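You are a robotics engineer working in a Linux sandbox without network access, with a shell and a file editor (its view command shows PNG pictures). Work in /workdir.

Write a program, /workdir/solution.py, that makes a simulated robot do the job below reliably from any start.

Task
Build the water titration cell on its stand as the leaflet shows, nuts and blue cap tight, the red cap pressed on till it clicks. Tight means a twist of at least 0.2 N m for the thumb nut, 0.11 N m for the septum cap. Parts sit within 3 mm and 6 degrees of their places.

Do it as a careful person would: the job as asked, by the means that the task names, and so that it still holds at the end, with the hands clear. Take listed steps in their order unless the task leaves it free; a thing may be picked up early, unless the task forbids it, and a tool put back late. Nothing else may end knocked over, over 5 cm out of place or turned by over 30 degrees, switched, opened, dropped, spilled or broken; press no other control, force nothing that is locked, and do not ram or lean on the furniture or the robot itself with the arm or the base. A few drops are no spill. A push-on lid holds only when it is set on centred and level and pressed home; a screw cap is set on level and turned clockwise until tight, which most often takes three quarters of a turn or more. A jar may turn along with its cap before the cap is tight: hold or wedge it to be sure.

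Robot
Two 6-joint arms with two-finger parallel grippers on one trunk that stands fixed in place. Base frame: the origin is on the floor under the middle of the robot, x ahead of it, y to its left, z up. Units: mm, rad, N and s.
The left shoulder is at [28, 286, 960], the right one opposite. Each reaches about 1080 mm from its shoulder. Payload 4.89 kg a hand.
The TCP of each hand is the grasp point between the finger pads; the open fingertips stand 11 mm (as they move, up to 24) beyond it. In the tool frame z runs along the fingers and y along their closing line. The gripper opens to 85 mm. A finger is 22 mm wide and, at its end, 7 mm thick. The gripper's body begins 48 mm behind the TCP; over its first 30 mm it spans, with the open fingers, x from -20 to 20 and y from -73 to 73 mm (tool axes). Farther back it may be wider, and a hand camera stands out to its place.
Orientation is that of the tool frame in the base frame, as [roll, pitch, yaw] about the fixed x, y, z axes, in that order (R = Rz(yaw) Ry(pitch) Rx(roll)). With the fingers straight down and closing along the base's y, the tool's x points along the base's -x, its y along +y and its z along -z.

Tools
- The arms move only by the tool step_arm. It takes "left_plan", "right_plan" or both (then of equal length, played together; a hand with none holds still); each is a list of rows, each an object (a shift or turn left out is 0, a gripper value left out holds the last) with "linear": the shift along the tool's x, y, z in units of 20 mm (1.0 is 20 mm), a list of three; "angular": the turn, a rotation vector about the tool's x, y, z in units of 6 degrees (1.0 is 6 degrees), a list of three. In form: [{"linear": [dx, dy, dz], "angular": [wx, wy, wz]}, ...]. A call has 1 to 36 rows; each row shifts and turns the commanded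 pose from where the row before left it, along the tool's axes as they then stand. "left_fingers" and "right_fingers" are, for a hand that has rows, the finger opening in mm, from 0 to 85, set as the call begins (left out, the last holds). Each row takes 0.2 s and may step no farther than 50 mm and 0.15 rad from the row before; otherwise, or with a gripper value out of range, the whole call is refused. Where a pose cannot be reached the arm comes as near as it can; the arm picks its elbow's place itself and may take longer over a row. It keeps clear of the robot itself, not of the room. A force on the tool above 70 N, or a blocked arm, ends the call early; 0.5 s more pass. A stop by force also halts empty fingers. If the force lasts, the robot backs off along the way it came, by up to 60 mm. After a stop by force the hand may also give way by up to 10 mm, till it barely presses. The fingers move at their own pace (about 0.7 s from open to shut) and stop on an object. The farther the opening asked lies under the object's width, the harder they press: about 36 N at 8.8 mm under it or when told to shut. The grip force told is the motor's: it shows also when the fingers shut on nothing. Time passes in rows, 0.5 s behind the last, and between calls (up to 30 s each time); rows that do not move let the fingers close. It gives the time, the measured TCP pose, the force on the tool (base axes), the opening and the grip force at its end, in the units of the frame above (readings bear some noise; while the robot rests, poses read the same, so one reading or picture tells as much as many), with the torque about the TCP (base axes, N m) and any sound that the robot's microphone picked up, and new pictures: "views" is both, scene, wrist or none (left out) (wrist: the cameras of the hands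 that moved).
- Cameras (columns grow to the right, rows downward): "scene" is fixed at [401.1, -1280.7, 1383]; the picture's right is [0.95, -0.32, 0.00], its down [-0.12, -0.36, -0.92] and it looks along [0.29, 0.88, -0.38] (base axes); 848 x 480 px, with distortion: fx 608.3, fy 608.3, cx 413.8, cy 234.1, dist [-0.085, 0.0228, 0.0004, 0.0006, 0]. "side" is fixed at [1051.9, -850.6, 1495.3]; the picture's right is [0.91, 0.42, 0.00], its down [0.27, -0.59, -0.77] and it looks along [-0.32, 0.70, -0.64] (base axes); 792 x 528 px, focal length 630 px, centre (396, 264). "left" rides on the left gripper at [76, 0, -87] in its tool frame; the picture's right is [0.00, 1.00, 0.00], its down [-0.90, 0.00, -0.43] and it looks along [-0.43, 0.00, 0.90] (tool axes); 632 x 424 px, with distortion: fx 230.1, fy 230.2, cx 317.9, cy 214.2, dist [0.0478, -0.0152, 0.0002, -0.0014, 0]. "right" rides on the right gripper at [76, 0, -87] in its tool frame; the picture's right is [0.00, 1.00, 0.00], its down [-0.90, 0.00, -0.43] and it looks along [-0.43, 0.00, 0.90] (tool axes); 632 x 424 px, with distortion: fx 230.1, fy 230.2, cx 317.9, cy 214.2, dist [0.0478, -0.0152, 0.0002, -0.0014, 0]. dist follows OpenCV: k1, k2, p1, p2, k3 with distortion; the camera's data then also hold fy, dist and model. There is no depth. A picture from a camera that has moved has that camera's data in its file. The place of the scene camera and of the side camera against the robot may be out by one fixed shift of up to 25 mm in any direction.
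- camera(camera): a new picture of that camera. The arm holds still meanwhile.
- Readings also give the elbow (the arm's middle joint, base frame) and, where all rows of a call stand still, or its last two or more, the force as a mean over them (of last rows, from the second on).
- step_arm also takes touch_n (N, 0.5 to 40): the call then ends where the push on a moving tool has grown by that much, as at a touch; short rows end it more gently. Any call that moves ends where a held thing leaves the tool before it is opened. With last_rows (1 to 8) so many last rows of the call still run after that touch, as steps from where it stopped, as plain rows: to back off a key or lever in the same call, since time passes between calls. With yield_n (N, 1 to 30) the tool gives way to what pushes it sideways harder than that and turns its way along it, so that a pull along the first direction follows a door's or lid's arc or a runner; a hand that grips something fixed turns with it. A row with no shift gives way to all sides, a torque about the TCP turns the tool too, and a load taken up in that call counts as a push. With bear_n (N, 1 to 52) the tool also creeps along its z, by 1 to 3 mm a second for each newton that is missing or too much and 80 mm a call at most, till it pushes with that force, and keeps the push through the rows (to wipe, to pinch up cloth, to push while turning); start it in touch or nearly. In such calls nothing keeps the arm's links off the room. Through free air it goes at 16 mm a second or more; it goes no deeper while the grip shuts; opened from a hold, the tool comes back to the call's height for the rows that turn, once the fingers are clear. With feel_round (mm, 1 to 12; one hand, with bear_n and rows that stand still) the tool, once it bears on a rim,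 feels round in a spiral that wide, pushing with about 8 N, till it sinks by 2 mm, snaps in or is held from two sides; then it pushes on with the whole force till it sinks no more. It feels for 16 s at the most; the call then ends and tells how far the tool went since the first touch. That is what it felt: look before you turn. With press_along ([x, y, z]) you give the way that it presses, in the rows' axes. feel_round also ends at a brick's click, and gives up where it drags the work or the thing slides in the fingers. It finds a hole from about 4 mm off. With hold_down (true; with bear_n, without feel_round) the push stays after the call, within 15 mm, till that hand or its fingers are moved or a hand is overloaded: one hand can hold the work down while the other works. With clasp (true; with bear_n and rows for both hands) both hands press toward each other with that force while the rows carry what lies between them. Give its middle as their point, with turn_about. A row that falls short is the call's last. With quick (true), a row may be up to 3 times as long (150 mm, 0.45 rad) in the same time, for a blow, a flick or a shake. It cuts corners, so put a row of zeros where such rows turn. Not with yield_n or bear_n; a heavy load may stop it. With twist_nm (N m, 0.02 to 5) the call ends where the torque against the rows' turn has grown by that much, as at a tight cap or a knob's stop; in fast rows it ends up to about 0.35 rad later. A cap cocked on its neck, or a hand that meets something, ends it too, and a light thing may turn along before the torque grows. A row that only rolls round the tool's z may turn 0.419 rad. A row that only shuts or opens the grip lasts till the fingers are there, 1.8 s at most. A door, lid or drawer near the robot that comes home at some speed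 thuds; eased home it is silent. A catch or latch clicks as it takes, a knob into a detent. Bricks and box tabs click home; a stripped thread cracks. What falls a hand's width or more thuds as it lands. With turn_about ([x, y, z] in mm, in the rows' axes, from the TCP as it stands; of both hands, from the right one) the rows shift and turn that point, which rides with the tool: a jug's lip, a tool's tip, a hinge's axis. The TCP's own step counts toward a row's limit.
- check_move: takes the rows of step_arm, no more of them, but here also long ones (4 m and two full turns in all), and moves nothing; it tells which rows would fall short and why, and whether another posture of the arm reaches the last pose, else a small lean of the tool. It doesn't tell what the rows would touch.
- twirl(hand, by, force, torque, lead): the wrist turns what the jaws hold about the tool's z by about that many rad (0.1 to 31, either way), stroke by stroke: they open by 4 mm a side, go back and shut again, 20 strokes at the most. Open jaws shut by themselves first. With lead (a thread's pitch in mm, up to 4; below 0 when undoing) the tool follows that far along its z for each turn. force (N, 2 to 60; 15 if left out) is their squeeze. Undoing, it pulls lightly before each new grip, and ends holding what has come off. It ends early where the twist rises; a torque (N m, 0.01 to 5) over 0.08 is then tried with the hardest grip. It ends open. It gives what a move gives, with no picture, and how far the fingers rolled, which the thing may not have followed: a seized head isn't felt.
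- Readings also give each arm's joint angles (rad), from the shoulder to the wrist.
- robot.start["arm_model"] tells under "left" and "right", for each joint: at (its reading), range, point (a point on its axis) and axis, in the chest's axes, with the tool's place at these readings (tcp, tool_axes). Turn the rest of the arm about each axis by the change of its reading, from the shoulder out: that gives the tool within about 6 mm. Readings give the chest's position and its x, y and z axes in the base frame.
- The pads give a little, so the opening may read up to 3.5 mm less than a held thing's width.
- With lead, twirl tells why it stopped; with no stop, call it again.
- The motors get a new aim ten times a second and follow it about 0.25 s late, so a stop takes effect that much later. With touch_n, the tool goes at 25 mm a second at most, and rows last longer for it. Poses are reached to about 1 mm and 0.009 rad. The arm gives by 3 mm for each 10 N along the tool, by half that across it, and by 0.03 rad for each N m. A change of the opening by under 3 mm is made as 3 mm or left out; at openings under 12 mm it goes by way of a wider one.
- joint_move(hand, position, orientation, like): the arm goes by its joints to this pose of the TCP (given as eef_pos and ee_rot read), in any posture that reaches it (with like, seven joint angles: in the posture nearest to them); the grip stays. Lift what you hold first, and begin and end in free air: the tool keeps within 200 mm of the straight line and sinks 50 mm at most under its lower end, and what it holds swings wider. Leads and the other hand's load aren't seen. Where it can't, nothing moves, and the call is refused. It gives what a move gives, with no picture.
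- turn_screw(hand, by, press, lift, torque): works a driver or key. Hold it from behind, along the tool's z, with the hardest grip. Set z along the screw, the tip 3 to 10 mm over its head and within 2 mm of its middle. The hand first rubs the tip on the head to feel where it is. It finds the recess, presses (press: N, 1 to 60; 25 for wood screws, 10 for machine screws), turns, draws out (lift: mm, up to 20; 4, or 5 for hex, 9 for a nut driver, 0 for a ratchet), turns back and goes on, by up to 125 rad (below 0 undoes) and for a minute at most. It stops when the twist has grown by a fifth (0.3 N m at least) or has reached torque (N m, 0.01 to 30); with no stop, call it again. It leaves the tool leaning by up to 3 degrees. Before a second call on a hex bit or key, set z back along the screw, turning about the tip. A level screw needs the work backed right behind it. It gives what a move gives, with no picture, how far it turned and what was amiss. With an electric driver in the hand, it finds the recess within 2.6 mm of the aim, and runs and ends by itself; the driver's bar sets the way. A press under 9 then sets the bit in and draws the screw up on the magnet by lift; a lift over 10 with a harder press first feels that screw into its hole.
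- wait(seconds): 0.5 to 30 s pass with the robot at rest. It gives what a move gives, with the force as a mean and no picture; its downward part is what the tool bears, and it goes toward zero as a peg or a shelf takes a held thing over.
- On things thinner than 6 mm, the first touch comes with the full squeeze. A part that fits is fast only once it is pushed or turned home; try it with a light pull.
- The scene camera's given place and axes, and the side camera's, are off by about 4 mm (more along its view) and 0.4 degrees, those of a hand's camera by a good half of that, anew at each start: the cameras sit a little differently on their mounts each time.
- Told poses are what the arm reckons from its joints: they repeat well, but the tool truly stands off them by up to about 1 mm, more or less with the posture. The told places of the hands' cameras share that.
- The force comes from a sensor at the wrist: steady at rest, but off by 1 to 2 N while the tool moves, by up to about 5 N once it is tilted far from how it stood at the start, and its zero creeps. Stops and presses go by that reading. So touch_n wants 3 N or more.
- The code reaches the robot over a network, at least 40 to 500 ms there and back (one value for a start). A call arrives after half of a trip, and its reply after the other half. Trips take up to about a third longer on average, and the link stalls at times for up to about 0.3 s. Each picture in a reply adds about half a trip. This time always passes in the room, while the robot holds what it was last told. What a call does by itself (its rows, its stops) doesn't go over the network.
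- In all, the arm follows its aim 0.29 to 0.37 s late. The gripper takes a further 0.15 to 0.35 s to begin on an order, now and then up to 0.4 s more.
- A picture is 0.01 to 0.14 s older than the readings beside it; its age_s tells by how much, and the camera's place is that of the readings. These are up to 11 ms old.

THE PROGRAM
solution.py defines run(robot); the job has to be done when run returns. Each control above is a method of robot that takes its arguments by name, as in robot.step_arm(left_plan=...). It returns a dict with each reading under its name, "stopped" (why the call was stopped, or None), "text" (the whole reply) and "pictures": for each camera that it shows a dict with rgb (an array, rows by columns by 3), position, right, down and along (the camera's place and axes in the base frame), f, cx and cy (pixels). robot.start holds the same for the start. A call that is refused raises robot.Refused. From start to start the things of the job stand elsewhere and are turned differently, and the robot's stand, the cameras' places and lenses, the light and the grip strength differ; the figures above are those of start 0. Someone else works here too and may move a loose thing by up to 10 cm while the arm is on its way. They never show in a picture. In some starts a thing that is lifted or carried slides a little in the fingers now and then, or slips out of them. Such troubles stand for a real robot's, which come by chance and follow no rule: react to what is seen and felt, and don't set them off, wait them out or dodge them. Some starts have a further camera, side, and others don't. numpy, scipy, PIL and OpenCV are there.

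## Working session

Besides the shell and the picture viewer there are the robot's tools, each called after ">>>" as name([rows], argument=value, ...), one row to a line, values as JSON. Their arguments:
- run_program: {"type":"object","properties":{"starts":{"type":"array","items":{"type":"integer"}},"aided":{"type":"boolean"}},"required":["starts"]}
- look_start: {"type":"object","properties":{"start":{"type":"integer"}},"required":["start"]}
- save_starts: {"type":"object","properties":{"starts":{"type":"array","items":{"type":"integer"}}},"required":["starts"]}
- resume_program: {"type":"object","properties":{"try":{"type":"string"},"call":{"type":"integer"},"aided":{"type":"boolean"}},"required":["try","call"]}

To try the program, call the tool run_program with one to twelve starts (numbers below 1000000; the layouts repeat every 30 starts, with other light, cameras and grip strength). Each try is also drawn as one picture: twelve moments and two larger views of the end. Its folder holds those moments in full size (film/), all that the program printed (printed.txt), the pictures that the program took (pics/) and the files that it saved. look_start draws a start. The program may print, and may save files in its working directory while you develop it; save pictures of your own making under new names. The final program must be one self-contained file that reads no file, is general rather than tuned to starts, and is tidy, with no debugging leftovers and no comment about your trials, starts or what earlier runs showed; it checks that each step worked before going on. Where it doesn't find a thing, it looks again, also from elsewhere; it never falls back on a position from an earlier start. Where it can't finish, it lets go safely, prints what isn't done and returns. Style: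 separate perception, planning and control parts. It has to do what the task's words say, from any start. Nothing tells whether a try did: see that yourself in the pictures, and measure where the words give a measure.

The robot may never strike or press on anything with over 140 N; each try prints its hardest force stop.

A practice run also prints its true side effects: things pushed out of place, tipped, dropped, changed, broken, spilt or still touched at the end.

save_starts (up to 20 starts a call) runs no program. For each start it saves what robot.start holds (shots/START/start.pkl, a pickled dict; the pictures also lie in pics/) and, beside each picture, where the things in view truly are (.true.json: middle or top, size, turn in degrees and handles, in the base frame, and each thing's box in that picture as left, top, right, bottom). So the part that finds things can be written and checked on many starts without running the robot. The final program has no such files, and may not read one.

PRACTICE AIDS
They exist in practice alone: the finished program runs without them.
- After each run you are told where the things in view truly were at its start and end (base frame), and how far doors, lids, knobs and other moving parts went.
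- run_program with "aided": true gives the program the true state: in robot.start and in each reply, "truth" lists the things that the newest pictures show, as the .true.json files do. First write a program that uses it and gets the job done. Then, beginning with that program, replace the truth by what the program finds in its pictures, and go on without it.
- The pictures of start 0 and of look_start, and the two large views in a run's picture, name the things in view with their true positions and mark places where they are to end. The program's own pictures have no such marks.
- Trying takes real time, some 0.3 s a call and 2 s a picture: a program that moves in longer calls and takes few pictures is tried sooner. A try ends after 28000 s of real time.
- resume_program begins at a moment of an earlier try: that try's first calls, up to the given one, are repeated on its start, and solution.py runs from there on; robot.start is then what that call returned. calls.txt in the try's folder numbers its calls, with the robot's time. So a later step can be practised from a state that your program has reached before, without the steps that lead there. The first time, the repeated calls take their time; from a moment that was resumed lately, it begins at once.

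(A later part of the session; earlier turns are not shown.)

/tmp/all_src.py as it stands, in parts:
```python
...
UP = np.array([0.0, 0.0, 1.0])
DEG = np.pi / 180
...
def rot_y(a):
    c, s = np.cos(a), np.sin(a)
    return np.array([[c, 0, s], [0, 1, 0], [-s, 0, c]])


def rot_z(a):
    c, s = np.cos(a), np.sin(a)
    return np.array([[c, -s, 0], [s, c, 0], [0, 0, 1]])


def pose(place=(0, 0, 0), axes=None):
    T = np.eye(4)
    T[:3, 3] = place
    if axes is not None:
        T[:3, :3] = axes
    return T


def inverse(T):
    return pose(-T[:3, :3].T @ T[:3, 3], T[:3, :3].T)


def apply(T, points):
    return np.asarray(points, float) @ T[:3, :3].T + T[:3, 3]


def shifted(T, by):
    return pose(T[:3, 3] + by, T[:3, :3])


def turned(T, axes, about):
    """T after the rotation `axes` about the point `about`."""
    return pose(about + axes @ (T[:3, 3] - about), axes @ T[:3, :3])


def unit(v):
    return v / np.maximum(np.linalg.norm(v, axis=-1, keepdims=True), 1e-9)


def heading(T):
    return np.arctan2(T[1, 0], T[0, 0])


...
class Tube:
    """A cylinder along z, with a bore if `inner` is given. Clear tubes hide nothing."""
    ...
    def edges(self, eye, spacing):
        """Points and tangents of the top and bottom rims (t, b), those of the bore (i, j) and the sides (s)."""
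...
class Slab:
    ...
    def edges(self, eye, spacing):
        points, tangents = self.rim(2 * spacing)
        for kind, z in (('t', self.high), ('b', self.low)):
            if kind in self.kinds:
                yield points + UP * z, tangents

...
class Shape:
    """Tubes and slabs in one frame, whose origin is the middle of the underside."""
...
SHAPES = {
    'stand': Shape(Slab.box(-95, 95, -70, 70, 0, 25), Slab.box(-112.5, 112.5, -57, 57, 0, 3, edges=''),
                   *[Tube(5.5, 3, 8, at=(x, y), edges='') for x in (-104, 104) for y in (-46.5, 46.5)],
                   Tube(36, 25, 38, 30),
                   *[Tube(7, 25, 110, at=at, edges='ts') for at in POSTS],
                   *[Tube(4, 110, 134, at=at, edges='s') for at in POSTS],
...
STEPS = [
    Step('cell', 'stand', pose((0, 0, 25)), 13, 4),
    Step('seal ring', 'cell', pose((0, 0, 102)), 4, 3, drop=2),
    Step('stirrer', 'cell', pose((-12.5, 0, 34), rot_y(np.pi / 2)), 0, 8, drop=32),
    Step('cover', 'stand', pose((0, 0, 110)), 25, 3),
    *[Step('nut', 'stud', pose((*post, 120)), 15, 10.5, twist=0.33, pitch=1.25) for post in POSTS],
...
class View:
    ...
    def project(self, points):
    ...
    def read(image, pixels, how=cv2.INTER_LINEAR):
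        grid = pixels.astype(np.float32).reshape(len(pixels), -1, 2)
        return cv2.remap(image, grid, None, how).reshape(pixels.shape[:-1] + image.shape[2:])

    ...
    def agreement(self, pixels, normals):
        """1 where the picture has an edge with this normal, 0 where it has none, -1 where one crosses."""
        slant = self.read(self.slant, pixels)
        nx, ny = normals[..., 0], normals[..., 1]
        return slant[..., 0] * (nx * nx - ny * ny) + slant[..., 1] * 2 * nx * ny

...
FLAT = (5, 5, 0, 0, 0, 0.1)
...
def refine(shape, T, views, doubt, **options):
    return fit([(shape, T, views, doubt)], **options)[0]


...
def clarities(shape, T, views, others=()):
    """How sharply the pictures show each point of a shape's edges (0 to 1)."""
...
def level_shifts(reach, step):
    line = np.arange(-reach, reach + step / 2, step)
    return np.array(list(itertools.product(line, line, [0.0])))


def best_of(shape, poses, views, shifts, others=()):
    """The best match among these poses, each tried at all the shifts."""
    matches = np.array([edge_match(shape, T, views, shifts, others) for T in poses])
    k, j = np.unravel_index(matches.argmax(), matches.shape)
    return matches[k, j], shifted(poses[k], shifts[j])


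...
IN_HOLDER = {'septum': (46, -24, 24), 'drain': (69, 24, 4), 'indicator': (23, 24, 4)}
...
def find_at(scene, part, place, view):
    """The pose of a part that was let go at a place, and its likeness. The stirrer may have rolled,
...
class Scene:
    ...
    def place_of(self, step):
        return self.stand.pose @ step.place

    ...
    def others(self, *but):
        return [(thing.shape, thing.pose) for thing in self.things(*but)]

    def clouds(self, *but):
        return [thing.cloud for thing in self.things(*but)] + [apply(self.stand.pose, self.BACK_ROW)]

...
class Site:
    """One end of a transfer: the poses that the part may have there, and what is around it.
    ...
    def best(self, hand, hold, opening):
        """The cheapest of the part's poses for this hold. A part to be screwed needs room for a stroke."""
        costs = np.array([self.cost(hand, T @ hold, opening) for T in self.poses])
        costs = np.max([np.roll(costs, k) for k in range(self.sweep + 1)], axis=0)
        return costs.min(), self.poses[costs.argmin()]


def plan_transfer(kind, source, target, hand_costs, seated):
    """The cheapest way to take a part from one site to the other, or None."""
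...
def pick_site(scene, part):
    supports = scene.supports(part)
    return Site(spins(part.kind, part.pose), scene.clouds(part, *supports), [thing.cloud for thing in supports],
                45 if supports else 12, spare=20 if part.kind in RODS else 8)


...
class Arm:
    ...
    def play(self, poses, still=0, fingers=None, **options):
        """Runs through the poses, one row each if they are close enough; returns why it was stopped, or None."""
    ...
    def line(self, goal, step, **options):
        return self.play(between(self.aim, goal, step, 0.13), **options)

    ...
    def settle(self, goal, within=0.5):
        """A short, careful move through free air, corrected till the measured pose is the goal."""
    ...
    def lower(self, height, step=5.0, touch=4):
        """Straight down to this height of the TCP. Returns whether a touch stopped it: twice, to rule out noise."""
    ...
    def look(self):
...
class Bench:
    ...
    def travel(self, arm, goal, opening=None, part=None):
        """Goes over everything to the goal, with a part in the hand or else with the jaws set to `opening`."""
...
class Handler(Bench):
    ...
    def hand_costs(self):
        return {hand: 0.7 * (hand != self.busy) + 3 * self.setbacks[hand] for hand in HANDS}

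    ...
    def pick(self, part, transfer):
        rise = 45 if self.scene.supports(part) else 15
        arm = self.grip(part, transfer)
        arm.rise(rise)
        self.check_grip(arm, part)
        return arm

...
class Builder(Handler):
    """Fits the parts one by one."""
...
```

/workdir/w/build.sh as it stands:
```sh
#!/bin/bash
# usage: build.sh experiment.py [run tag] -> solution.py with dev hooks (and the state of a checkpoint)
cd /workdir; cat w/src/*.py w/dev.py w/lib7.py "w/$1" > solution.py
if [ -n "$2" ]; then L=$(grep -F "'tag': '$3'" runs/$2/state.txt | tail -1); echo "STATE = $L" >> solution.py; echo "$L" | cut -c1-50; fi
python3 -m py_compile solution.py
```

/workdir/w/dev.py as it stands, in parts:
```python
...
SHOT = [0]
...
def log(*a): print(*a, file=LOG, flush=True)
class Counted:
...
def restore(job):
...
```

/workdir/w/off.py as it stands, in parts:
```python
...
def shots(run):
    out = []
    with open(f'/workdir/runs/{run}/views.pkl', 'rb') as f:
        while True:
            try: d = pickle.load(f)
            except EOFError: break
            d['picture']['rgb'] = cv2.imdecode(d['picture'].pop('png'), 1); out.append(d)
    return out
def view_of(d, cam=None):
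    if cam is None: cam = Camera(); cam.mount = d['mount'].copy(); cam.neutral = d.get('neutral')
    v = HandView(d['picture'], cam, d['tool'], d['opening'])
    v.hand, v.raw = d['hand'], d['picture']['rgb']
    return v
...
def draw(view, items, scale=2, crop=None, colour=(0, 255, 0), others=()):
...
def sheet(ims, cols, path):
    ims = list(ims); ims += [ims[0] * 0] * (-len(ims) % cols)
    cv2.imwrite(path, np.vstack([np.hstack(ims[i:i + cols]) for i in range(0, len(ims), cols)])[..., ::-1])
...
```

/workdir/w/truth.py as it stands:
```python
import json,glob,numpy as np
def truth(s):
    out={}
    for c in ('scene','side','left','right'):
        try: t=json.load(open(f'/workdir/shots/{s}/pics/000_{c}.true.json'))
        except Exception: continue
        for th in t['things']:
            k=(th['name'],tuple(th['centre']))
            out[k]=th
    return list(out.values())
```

View /workdir/w/a.png

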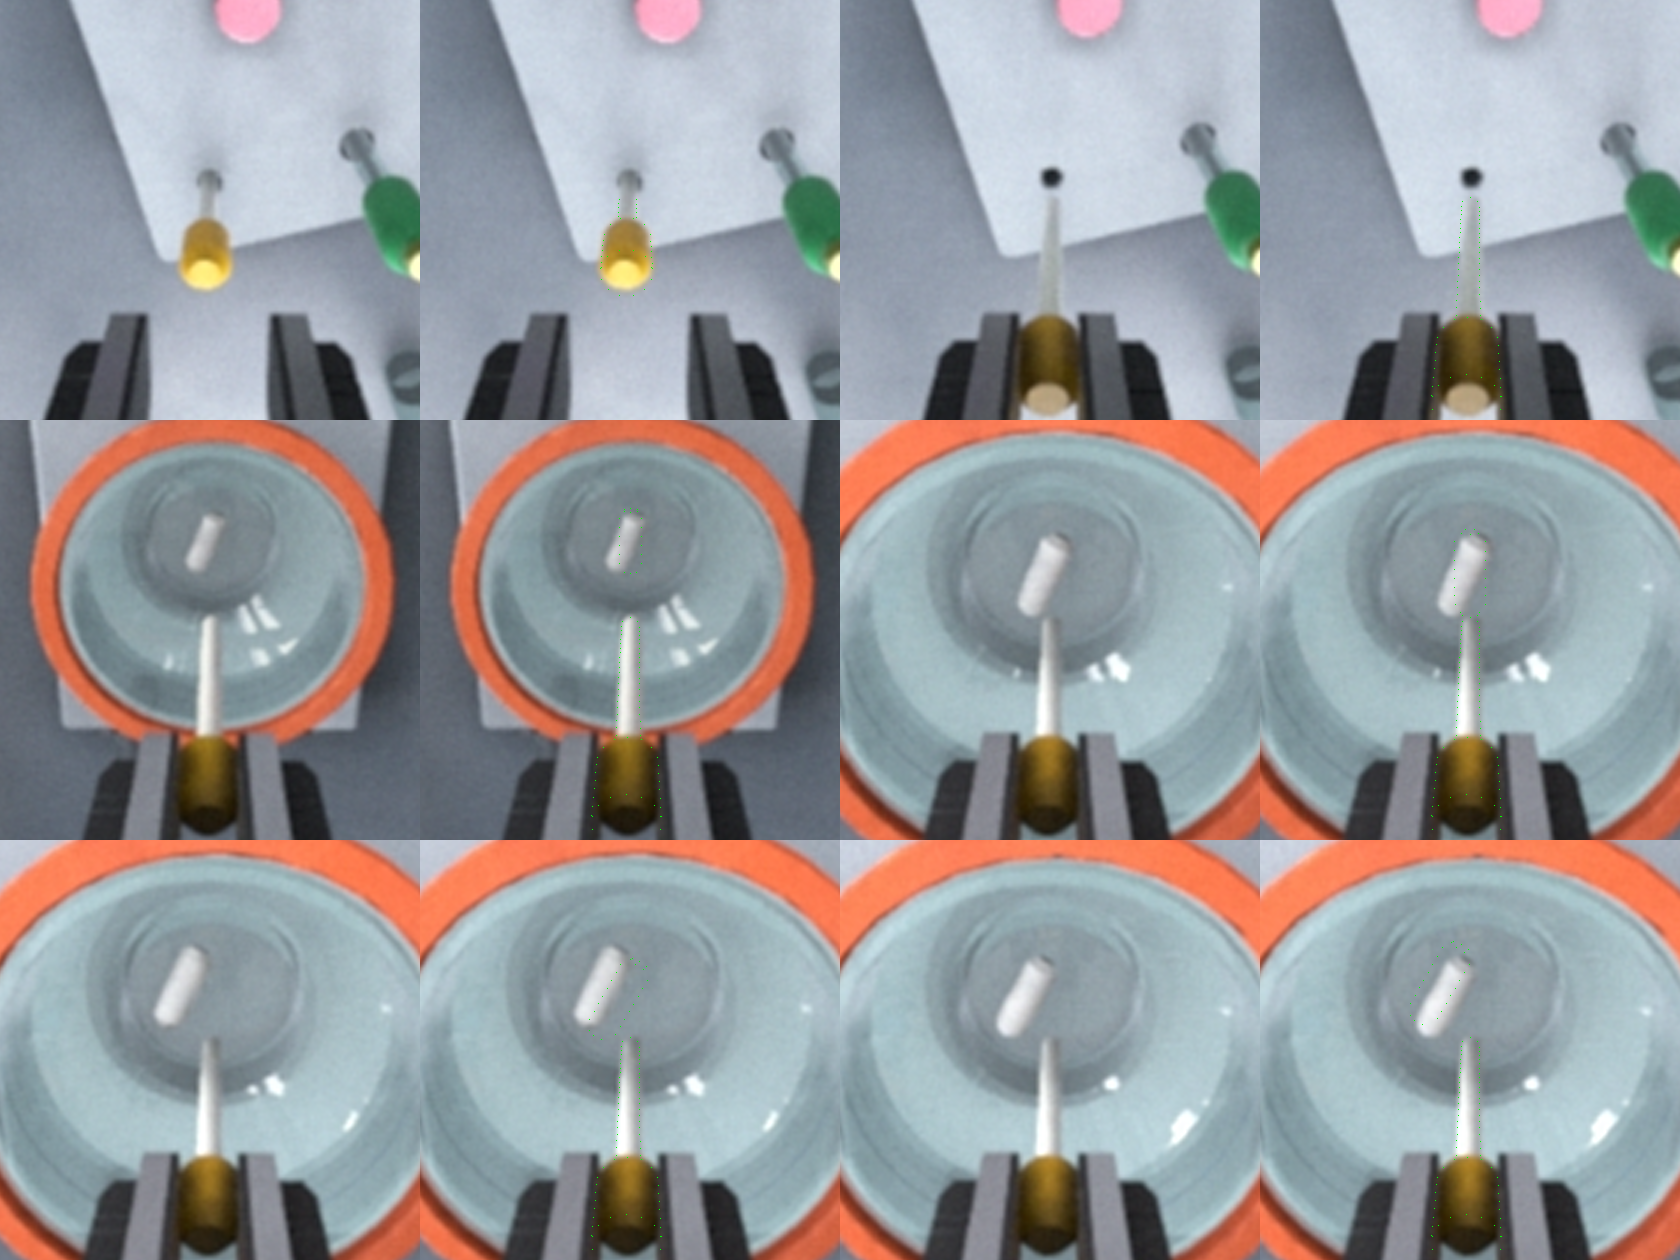

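```bash
cd /workdir/w; cat > exp17.py <<'E'

def truth_of(name):
    return next((t for t in getattr(Counted, 'truth', []) if t['name'] == name), None)

def run(robot):
    job = Builder(Counted(robot)); restore(job); sc = job.scene
    bar, rod = sc['stirrer'], sc['drain']
    floor = sc.stand.pose @ pose((0, 0, 29.5))
    site = Site([floor @ pose((0, 0, 1.5), rot_z(a)) for a in (0, np.pi)], sc.clouds(rod), [], 90, spare=28)
    tr = plan_transfer('drain', pick_site(sc, rod), site, job.hand_costs(), True)
    log('PLAN', tr.hand, tr.cost)
    arm = job.pick(rod, tr)
    v = arm.look()
    H = refine(sc.holder.shape, sc.holder.pose, [v], FLAT, others=sc.others(sc.holder))
    hole = apply(H, IN_HOLDER['drain']); hole[2] = rod.pose[2, 3]
    log('HOLE - tip', (hole - rod.pose[:3, 3]) @ arm.pose[:3, :3], 'holder moved', (H - sc.holder.pose)[:3, 3])
    axes = (tr.target @ inverse(rod.in_hand))[:3, :3]
    tip = apply(inverse(arm.pose), hole)
    def at(x, y, z): return pose(apply(floor, (x, y, z)) - axes @ tip, axes)
    side = np.sign(axes[:, 0] @ floor[:3, 0])
    job.travel(arm, at(0, 0, 95), part=rod)
    arm.look()
    arm.lower(at(0, 0, 18)[2, 3])
    last = [None]
    def see(tag):
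        arm.line(at(-12 * side, 0, 18), 8, still=1)
        v = arm.look(); rod.pose = arm.pose @ rod.in_hand
        T, m = find_at(sc, bar, sc.place_of(STEPS[2]), v); bar.pose = T
        L = inverse(floor) @ T; c = apply(L, bar.shape.middle); th = (np.arctan2(L[1, 2], L[0, 2]) + np.pi / 2) % np.pi - np.pi / 2
        t = truth_of('cell stirrer'); d = truth_of('drain tube'); cell = truth_of('titration cell')
        tc, tt = apply(inverse(floor), t['centre']), ((t['yaw'] - heading(floor) / DEG + 90) % 180 - 90) * DEG
        move = last[0] and ((tc - last[0][0]) @ rot_z(last[0][1]))[:2].round(1), last[0] and round((tt - last[0][1]) / DEG)
        log('BAR', tag, 'moved', move, '| seen', c[:2].round(1), round(th / DEG, 1), round(m, 2), 'true', tc[:2].round(1), round(tt / DEG), t['tilt'], 'rod', d and ((np.array(d['centre']) - rod.middle) @ floor[:3, :3]).round(1), d and d['tilt'], 'cell', cell and apply(inverse(floor), cell['centre'])[:2].round(1))
        with open('bar.txt', 'a') as f: print(SHOT[0], *t['centre'], t['yaw'], file=f)
        last[0] = tc, tt
        return tc * (1, 1, 0), rot_z(tt)
    def push(c, R, a, b, z=1.5):
        A, B = c + R @ (*a, 0), c + R @ (*b, 0)
        A *= min(1, 21.3 / np.linalg.norm(A))
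        arm.settle(at(*A[:2], 13), 0.5)
        if arm.lower(at(0, 0, z)[2, 3], 2.5, 3): log('   touched at', arm.pose[2, 3] - at(0, 0, 0)[2, 3])
        way = floor[:3, :3] @ (B - A)
        arm.line(shifted(arm.aim, way), 1.5, still=1, touch_n=5)
        back = shifted(arm.aim, -unit(way) * 2)
        arm.play([back, shifted(back, UP * 6), shifted(back, UP * (18 - z))])
    c, R = see('start')
    for e, z, n in [(0, 1.5, 0), (9, 1.5, 8), (-9, 1.5, 8), (9, 4, 8), (-9, 4, 8), (0, 1.5, 0), ('end', 1.5, 0), (9, 5.5, 8), (-9, 5.5, 8), (9, 6.5, 8), (-9, 6.5, 8), (0, 1.5, 0), ('end', 1.5, 4), ('end', 1.5, 0), (10.5, 2, 8), (-10.5, 2, 8), (6, 5.5, 8), (-6, 5.5, 8), (0, 1.5, 0)]:
        a, b, _ = c @ R
        if e == 'end':
            s = np.sign(a); n = abs(a) + n
            push(c, R, (17.5 * s, 0), ((15 - n) * s, 0), z); tag = f'end by {-n * s:.1f}'
        else:
            s = np.sign(b); n = n or abs(b); reach = np.sqrt(49 - max(z - 2, 0) ** 2)
            push(c, R, (e, 10 * s), (e, (reach - n) * s), z); tag = f'side e {e} z {z} by {-n * s:.1f}'
        c, R = see(tag)
E
./build.sh exp17.py 038_start622 done2
```

```text
{'tag': 'done2', 'call': 82, 'things': [{'kind': '
```

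>>> resume_program(try="038_start622", call=82, aided=true)

```text
start 622: the program ran to its end; ended at 457 s after 150 calls; force stops 0; side effects: kf drain is still touched; picture: runs/042_start622/film.png
truly, at the start (base frame, mm): titration cell middle [867.0, 201.0, 780.0], turned -137.0 degrees; cell stirrer middle [904.0, 96.0, 745.0], turned 72.0 degrees; seal ring middle [971.0, 365.0, 744.0], turned 77.0 degrees; cell cover middle [660.0, 361.0, 752.0], turned -41.0 degrees; septum middle [766.0, -291.0, 771.0], turned -90.0 degrees; electrode bush middle [773.0, -129.0, 752.0], turned -117.0 degrees; bored stopper middle [712.0, -160.0, 751.0], turned -36.0 degrees; indicator electrode middle [814.0, -268.0, 794.0], turned -90.0 degrees; drain tube middle [813.0, -314.0, 788.0], turned -90.0 degrees; generator electrode middle [640.0, 44.0, 783.0], turned -146.0 degrees; drying tube middle [854.0, -401.0, 775.0], turned 42.0 degrees; thumb nut middle [789.0, -103.0, 747.0], turned -39.0 degrees; thumb nut middle [973.0, -278.0, 747.0], turned 164.0 degrees; septum cap middle [641.0, -25.0, 750.0], turned -87.0 degrees; drying tube cap middle [920.0, -56.0, 746.0], turned 164.0 degrees; electrode holder middle [790.0, -245.0, 755.0], turned -90.0 degrees
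truly, at the end (base frame, mm): titration cell middle [769.0, 20.0, 806.0], turned -150.0 degrees; cell stirrer middle [768.0, 21.0, 775.0], turned -62.0 degrees; seal ring middle [769.0, 21.0, 846.0], turned 62.0 degrees; cell cover middle [660.0, 361.0, 752.0], turned -41.0 degrees; septum middle [766.0, -291.0, 771.0], turned -90.0 degrees; electrode bush middle [773.0, -129.0, 752.0], turned -117.0 degrees; bored stopper middle [712.0, -160.0, 751.0], turned -36.0 degrees; indicator electrode middle [814.0, -268.0, 794.0], turned -90.0 degrees; drain tube middle [767.0, 31.0, 830.0], turned 0.0 degrees; generator electrode middle [640.0, 44.0, 783.0], turned -146.0 degrees; drying tube middle [854.0, -401.0, 775.0], turned 42.0 degrees; thumb nut middle [789.0, -103.0, 747.0], turned -39.0 degrees; thumb nut middle [973.0, -278.0, 747.0], turned 164.0 degrees; septum cap middle [641.0, -25.0, 750.0], turned -87.0 degrees; drying tube cap middle [920.0, -56.0, 746.0], turned 164.0 degrees; electrode holder middle [790.0, -245.0, 755.0], turned -90.0 degrees
```

```bash
cd /workdir/w; grep -E "BAR|touched|HOLE|PLAN|stopped" ../runs/042_start622/log.txt | cut -c1-220 | sed 's/ T \[[^]]*\]//; s/array//g'
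```

```text
PLAN right 2.784505864671364
HOLE - tip [-0.11 -1.73 -0.04] holder moved [ 0.14 -0.13  0.  ]
BAR start moved (None, None) | seen [  0.5 -15.5] -29.4 0.3 true [  0.3 -14.3] -20 45 rod [ 0.2  2.  -0.1] 1 cell [1.3 0.7]
BAR side e 0 z 1.5 by 13.3 moved (([ 0.3, 13.9]), 0) | seen [4.3 0.2] -17.1 0.44 true [ 5.3 -1.3] -20 45 rod [0.3 2.1 0.5] 1 cell [0.3 0.7]
BAR side e 9 z 1.5 by -8.0 moved (([-1.7, -7. ]), -19) | seen [ 1.1 -7.6] -45.1 0.37 true [ 1.3 -7.3] -39 45 rod [0.8 2.1 0.6] 1 cell [0.3 0.7]
BAR side e -9 z 1.5 by 8.0 moved (([0.7, 7. ]), -14) | seen [ 4.8 -0.2] -59.6 0.43 true [ 6.3 -2.3] -53 45 rod [0.5 1.8 0. ] 1 cell [0.3 0.7]
BAR side e 9 z 4 by -8.0 moved (([-1.2, -6.6]), -17) | seen [-0.1 -3.5] -74.9 0.44 true [ 0.3 -5.3] -70 45 rod [ 0.6  2.2 -0.1] 1 cell [0.3 0.7]
BAR side e -9 z 4 by 8.0 moved (([0.2, 6.3]), -13) | seen [ 6.1 -1.9] -89.7 0.39 true [ 6.3 -3.3] -83 45 rod [0.2 1.3 0.2] 1 cell [0.3 0.7]
BAR side e 0 z 1.5 by -5.9 moved (([ 0.3, -6.1]), -4) | seen [-1.9 -2.7] -89.2 0.44 true [ 0.3 -4.3] -87 45 rod [ 0.4  1.5 -0. ] 1 cell [0.3 0.7]
BAR end by -4.3 moved (([-3. , -0.8]), 1) | seen [-0.9 -0.4] -88.7 0.42 true [-0.7 -1.3] -86 45 rod [ 1.1  2.  -0.4] 1 cell [ 0.3 -0.3]
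BAR side e 9 z 5.5 by 8.0 moved (([-0.6,  6.1]), 16) | seen [4.  1.2] -75.0 0.49 true [ 5.3 -0.3] -70 45 rod [ 0.8  2.5 -0.3] 1 cell [ 0.3 -0.3]
BAR side e -9 z 5.5 by -8.0 moved (([ 0.8, -6.7]), 16) | seen [-2.9 -1.5] -60.0 0.45 true [-0.7 -3.3] -54 45 rod [ 0.7  1.7 -0.3] 1 cell [ 0.3 -0.3]
BAR side e 9 z 6.5 by 8.0 moved (([-0.9,  5.6]), 16) | seen [2.7 1.3] -44.5 0.43 true [3.3 0.7] -38 45 rod [0.2 2.  0. ] 1 cell [ 0.3 -0.3]
BAR side e -9 z 6.5 by -8.0 moved (([ 0.4, -8.6]), 16) | seen [-1.8 -6.5] -29.4 0.38 true [-1.7 -6.3] -22 45 rod [ 0.2  2.2 -0.3] 1 cell [ 0.3 -0.3]
BAR side e 0 z 1.5 by 6.4 moved (([-0. ,  5.4]), 2) | seen [ 0.7 -1.4] -13.9 0.34 true [ 0.3 -1.3] -20 45 rod [-0.   1.6  0.3] 1 cell [ 0.3 -0.3]
BAR end by -4.8 moved (([-3.5,  0.9]), -1) | seen [-3.6  0.4] -29.6 0.41 true [-2.7  0.8] -21 45 rod [0.9 1.5 0.1] 1 cell [ 0.3 -0.3]
BAR end by 2.7 moved (([ 4.5, -0.4]), 1) | seen [ 0.3 -1.2] -28.9 0.41 true [ 1.3 -1.3] -20 45 rod [0.5 2.  0. ] 1 cell [ 0.3 -0.3]
BAR side e 10.5 z 2 by 8.0 moved (([-2. ,  2.5]), 5) | seen [-0.6  0.9] -14.9 0.4 true [0.3 1.7] -15 45 rod [ 0.7  1.7 -0.1] 1 cell [ 0.3 -0.3]
BAR side e -10.5 z 2 by -8.0 moved (([ 0.6, -6.1]), 16) | seen [ 0.3 -4.9] 0.7 0.34 true [-0.7 -4.3] 1 45 rod [0.2 1.7 0.4] 1 cell [ 0.3 -0.3]
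BAR side e 6 z 5.5 by 8.0 moved (([-0.9,  7. ]), 14) | seen [-2.1  1.2] 15.6 0.44 true [-1.7  2.7] 15 45 rod [0.5 1.3 0.2] 1 cell [ 0.3 -0.3]
BAR side e -6 z 5.5 by -8.0 moved (([ 0.8, -8.5]), 14) | seen [ 2.1 -4.8] 29.5 0.34 true [ 1.3 -5.3] 29 45 rod [ 0.7  1.6 -0. ] 1 cell [ 0.3 -0.3]
BAR side e 0 z 1.5 by 5.2 moved (([0.2, 4.5]), -1) | seen [-2.4 -1.8] 17.0 0.36 true [-0.7 -1.3] 28 45 rod [ 0.6  1.4 -0. ] 1 cell [ 0.3 -0.3]
```

```bash
cd /workdir/w; cat > t56.py <<'E'
from off import *
def samples(runs):
    out=[]
    for run in runs:
        D={d['n']:d for d in shots(run)}
        for l in open(f'/workdir/runs/{run}/bar.txt'):
            n,x,y,z,yaw=l.split(); d=D[int(n)]
            st=next(T for k,T,f,ih in d['things'] if k=='stand')
            R=rot_z(float(yaw)*DEG)@rot_y(np.pi/2); c=np.array([float(x),float(y),774.0])
            out.append((run,d,st,pose(c-R@SHAPES['stirrer'].middle,R)))
    return out
if __name__=='__main__':
    S=samples(['042_start622']); ims=[]
    for run,d,st,T in S[:12]:
        v=view_of(d); ims.append(draw(v,[(SHAPES['stirrer'],T)],5,(apply(st,(0,0,34)),36)))
    sheet(ims,4,'a.png')
E
python3 t56.py
```

```text
(no output)
```

View /workdir/w/a.png

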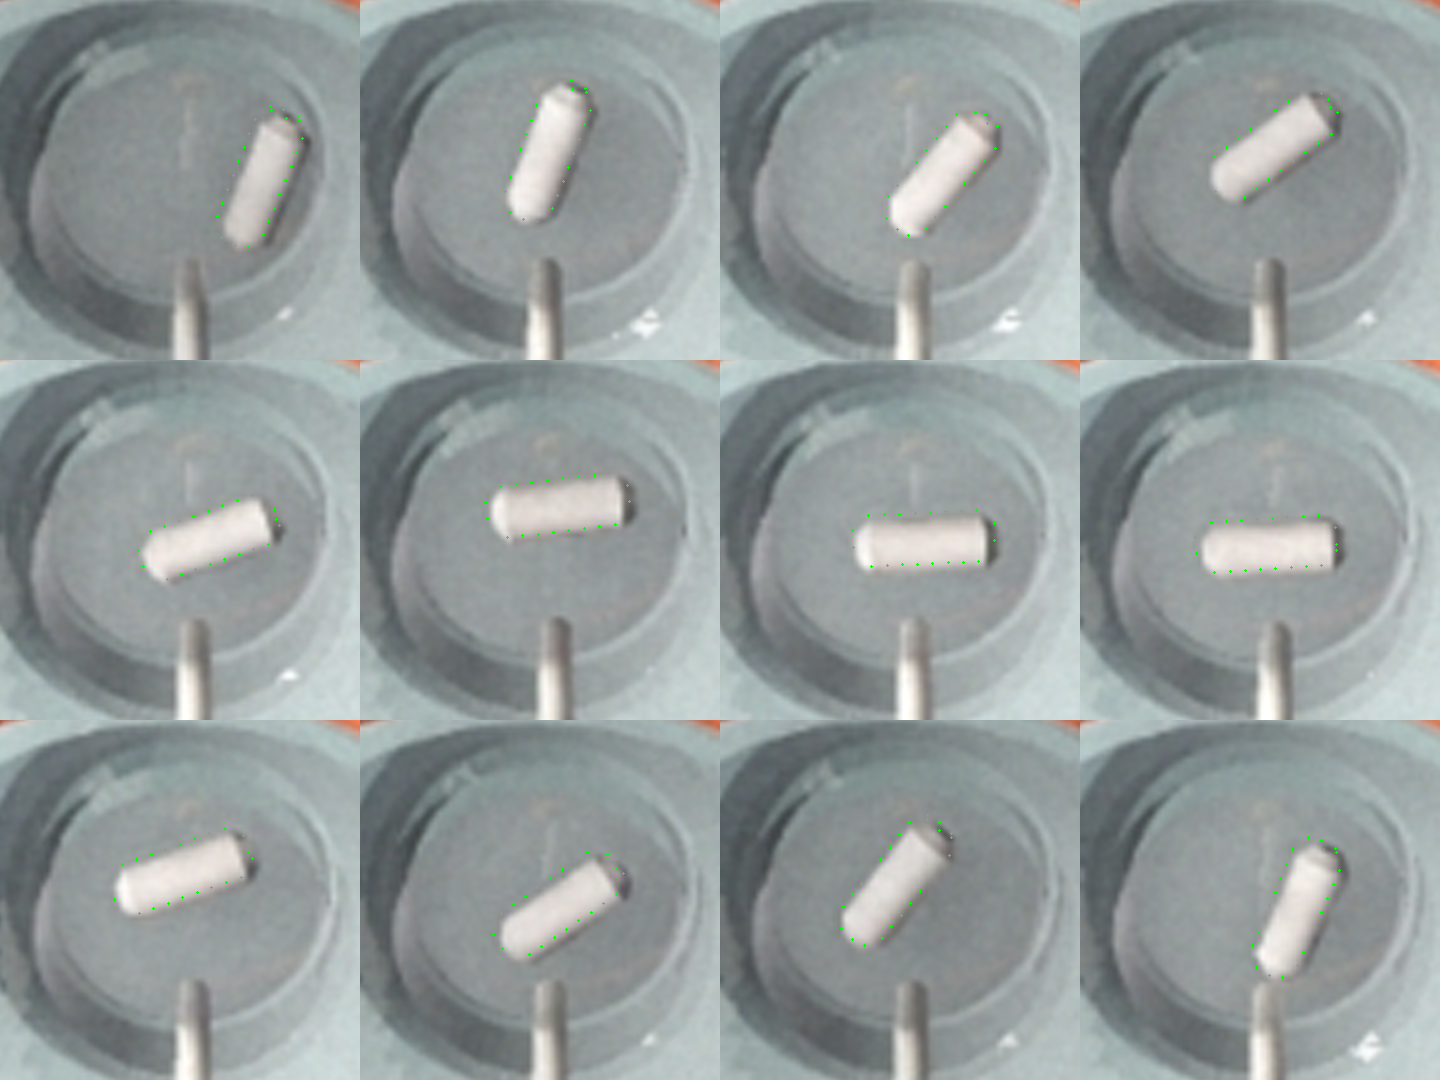

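```bash
cd /workdir/w; cat > t57.py <<'E'
from t56 import *
shape=SHAPES['stirrer']
def turns(T,angles): return [turned(T, rot_z(a*DEG), apply(T,shape.middle)) for a in angles]
def coarse(place,v,others,step=15):
    shifts=level_shifts(19.5,1.5); shifts=shifts[np.linalg.norm(shifts,axis=1)<=19.5]
    return best_of(shape,turns(place,range(0,180,step)),[v],shifts,others)[1]
def A(place,v,others): return refine(shape,coarse(place,v,others),[v],FLAT,others=others,reaches=(3,2,1.5,1.5))
def B(place,v,others): return refine(shape,coarse(place,v,others,6),[v],(5,5,0,0,0,1),others=others,reaches=(4,3,3,2,2))
def C(place,v,others):
    T=coarse(place,v,others); best=(-1,None); shifts=level_shifts(2.4,0.4)
    for P in turns(T,np.arange(-18,18.1,1.5)):
        points,normals=v.edges(shape,P,others,1.0); px=v.project(points+shifts[:,None])
        step=np.linalg.norm(v.read(v.rgb,px+normals)-v.read(v.rgb,px-normals),axis=2)
        s=np.sqrt(step).mean(1); k=s.argmax()
        if s[k]>best[0]: best=s[k],shifted(P,shifts[k])
    return best[1]
def D(place,v,others):
    T=coarse(place,v,others); best=(-1,None); shifts=level_shifts(2.4,0.4)
    for P in turns(T,np.arange(-18,18.1,1.5)):
        points,normals=v.edges(shape,P,others,1.0); px=v.project(points+shifts[:,None])
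        step=np.linalg.norm(v.read(v.rgb,px+normals)-v.read(v.rgb,px-normals),axis=2)
        s=(np.sqrt(step)*v.agreement(px,normals)).mean(1); k=s.argmax()
        if s[k]>best[0]: best=s[k],shifted(P,shifts[k])
    return best[1]
def E(place,v,others):
    T=coarse(place,v,others)
    tries=[refine(shape,P,[v],(5,5,0,0,0,1),others=others,reaches=(3,3,2,2)) for P in turns(T,range(-16,17,4))]
    return max(tries,key=lambda P: clarities(shape,P,[v],others).mean())
if __name__=='__main__':
  S=samples(sys.argv[2:])
  for f in sys.argv[1]:
    errs=[]; t=time.time()
    for run,d,st,T in S:
        v=view_of(d); others=[(SHAPES[k],d['tool']@ih if ih is not None and not fi else P) for k,P,fi,ih in d['things'] if k!='stirrer']
        P=globals()[f](st@STEPS[2].place,v,others)
        e=(apply(P,shape.middle)-apply(T,shape.middle))@d['tool'][:3,:3]
        a=(np.arctan2(P[1,2],P[0,2])-np.arctan2(T[1,2],T[0,2])+np.pi/2)%np.pi-np.pi/2
        errs.append([e[0],e[1],a/DEG])
    errs=np.array(errs); print(f,'mean',errs.mean(0),'sd',errs.std(0),'max',np.abs(errs).max(0),round((time.time()-t)/len(S),2))
E
python3 t57.py ABCDE 042_start622
```

```text
A mean [-0.66 -0.36 -4.03] sd [0.86 1.08 4.42] max [ 2.21  2.09 10.91] 0.08
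B mean [-0.71 -0.25 -1.45] sd [0.79 1.15 2.62] max [2.16 2.37 8.34] 0.12
C mean [-1.18 -0.55  0.45] sd [0.37 0.44 1.88] max [1.94 1.26 4.57] 0.13
D mean [-0.74 -0.57 -0.45] sd [0.58 0.62 1.92] max [2.34 1.56 4.57] 0.13
E mean [-0.77 -0.28 -3.12] sd [0.74 1.05 5.09] max [2.22 2.07 9.64] 0.15
```

```bash
cd /workdir/w; cat >> t57.py <<'E'
E
python3 - <<'E'
s=open('/workdir/w/t57.py').read()
s=s.replace("if __name__=='__main__':",'''def sharpest(sh,poses,v,shifts,others,power=0.5,gap=1.0):
    best=(-1,None)
    for P in poses:
        points,normals=v.edges(sh,P,others,1.0); px=v.project(points+shifts[:,None])
        step=np.linalg.norm(v.read(v.rgb,px+gap*normals)-v.read(v.rgb,px-gap*normals),axis=2)
        s=(step**power).mean(1); k=s.argmax()
        if s[k]>best[0]: best=s[k],shifted(P,shifts[k])
    return best[1]
SIDES=Shape(Tube(4.5,2.5,22.5,edges='s'))
def F(place,v,others,power=0.5,gap=1.0,sides=SIDES):
    T=sharpest(shape,turns(coarse(place,v,others),np.arange(-18,18.1,3)),v,level_shifts(2.4,0.4),others)
    return sharpest(sides,turns(T,np.arange(-8,8.1,0.5)),v,np.outer(np.arange(-1,1.01,0.1),np.cross(UP,T[:3,2])),others,power,gap)
def G(place,v,others): return F(place,v,others,1.0)
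def H(place,v,others): return F(place,v,others,1.0,1.5)
def I(place,v,others): return F(place,v,others,0.5,1.5)
def J(place,v,others): return F(place,v,others,1.0,1.0,Shape(Tube(4.5,4,21,edges='s')))
def K(place,v,others): return F(place,v,others,1.0,1.0,Shape(Tube(4.2,3,22,edges='s')))
if __name__=='__main__':''')
open('/workdir/w/t57.py','w').write(s)
E
python3 t57.py CFGHIJK 042_start622
```

```text
C mean [-1.18 -0.55  0.45] sd [0.37 0.44 1.88] max [1.94 1.26 4.57] 0.14
F mean [-1.16 -0.54 -0.53] sd [0.39 0.47 1.12] max [2.02 1.44 3.43] 0.15
G mean [-1.16 -0.55 -0.48] sd [0.4  0.46 1.34] max [2.02 1.44 3.93] 0.16
H mean [-1.15 -0.62  0.07] sd [0.4  0.44 0.95] max [1.95 1.5  1.57] 0.15
I mean [-1.16 -0.6  -0.2 ] sd [0.4  0.44 0.62] max [1.94 1.5  1.43] 0.15
J mean [-1.17 -0.54 -0.6 ] sd [0.39 0.47 1.35] max [1.94 1.44 3.43] 0.15
K mean [-1.16 -0.5  -0.2 ] sd [0.39 0.5  0.54] max [1.94 1.44 1.43] 0.15
```

```bash
cd /workdir/w; ls; wc -l src/*; cat build.sh final.sh
```

```text
a.png
aim.py
b.png
bak
build.sh
cam.py
clean_032.py
clean_040.py
dev.py
ed.py
exp1.py
exp10.py
exp11.py
exp12.py
exp13.py
exp14.py
exp15.py
exp16.py
exp17.py
exp2.py
exp3.py
exp4.py
exp5.py
exp6.py
exp7.py
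exp8.py
exp9.py
final.sh
kin_test.py
lib0.py
lib7.py
mounts.pkl
off.py
rz.py
scene0.png
scene1.png
scene2.png
scene3.png
scene4.png
show.py
side.py
sol_031.py
src
stand_rough.pkl
sum.sh
t1.py
t10.py
t11.py
t12.py
t13.py
t14.py
t15.py
t16.py
t17.py
t18.py
t19.py
t2.py
t20.py
t21.py
t22.py
t23.py
t24.py
t25.py
t26.py
t27.py
t28.py
t3.py
t30.py
t31.py
t32.py
t33.py
t34.py
t35.py
t36.py
t37.py
t38.py
t39.py
t4.py
t40.py
t41.py
t42.py
t43.py
t43b.py
t44.py
t45.py
t46.py
t47.py
t48.py
t49.py
t5.py
t50.py
t51.py
t52.py
t53.py
t54.py
t55.py
t56.py
t57.py
t6.py
t7.py
t8.py
t9.py
truth.py
unused.py
    89 src/00_head.py
   126 src/10_shape.py
   143 src/15_things.py
   398 src/20_view.py
   388 src/25_find.py
   221 src/30_kin.py
   270 src/35_grasp.py
   149 src/40_arm.py
   147 src/50_job.py
   354 src/55_build.py
  2285 total
#!/bin/bash
# usage: build.sh experiment.py [run tag] -> solution.py with dev hooks (and the state of a checkpoint)
cd /workdir; cat w/src/*.py w/dev.py w/lib7.py "w/$1" > solution.py
if [ -n "$2" ]; then L=$(grep -F "'tag': '$3'" runs/$2/state.txt | tail -1); echo "STATE = $L" >> solution.py; echo "$L" | cut -c1-50; fi
python3 -m py_compile solution.py
#!/bin/bash
# the clean program: the sources without the dev hooks
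cd /workdir
cat w/src/*.py | grep -vE '^\s*(log|log_truth|trace|keep|checkpoint)\(|# dev$' > ${1:-solution.py}
python3 -m py_compile ${1:-solution.py} && wc -l ${1:-solution.py}
```

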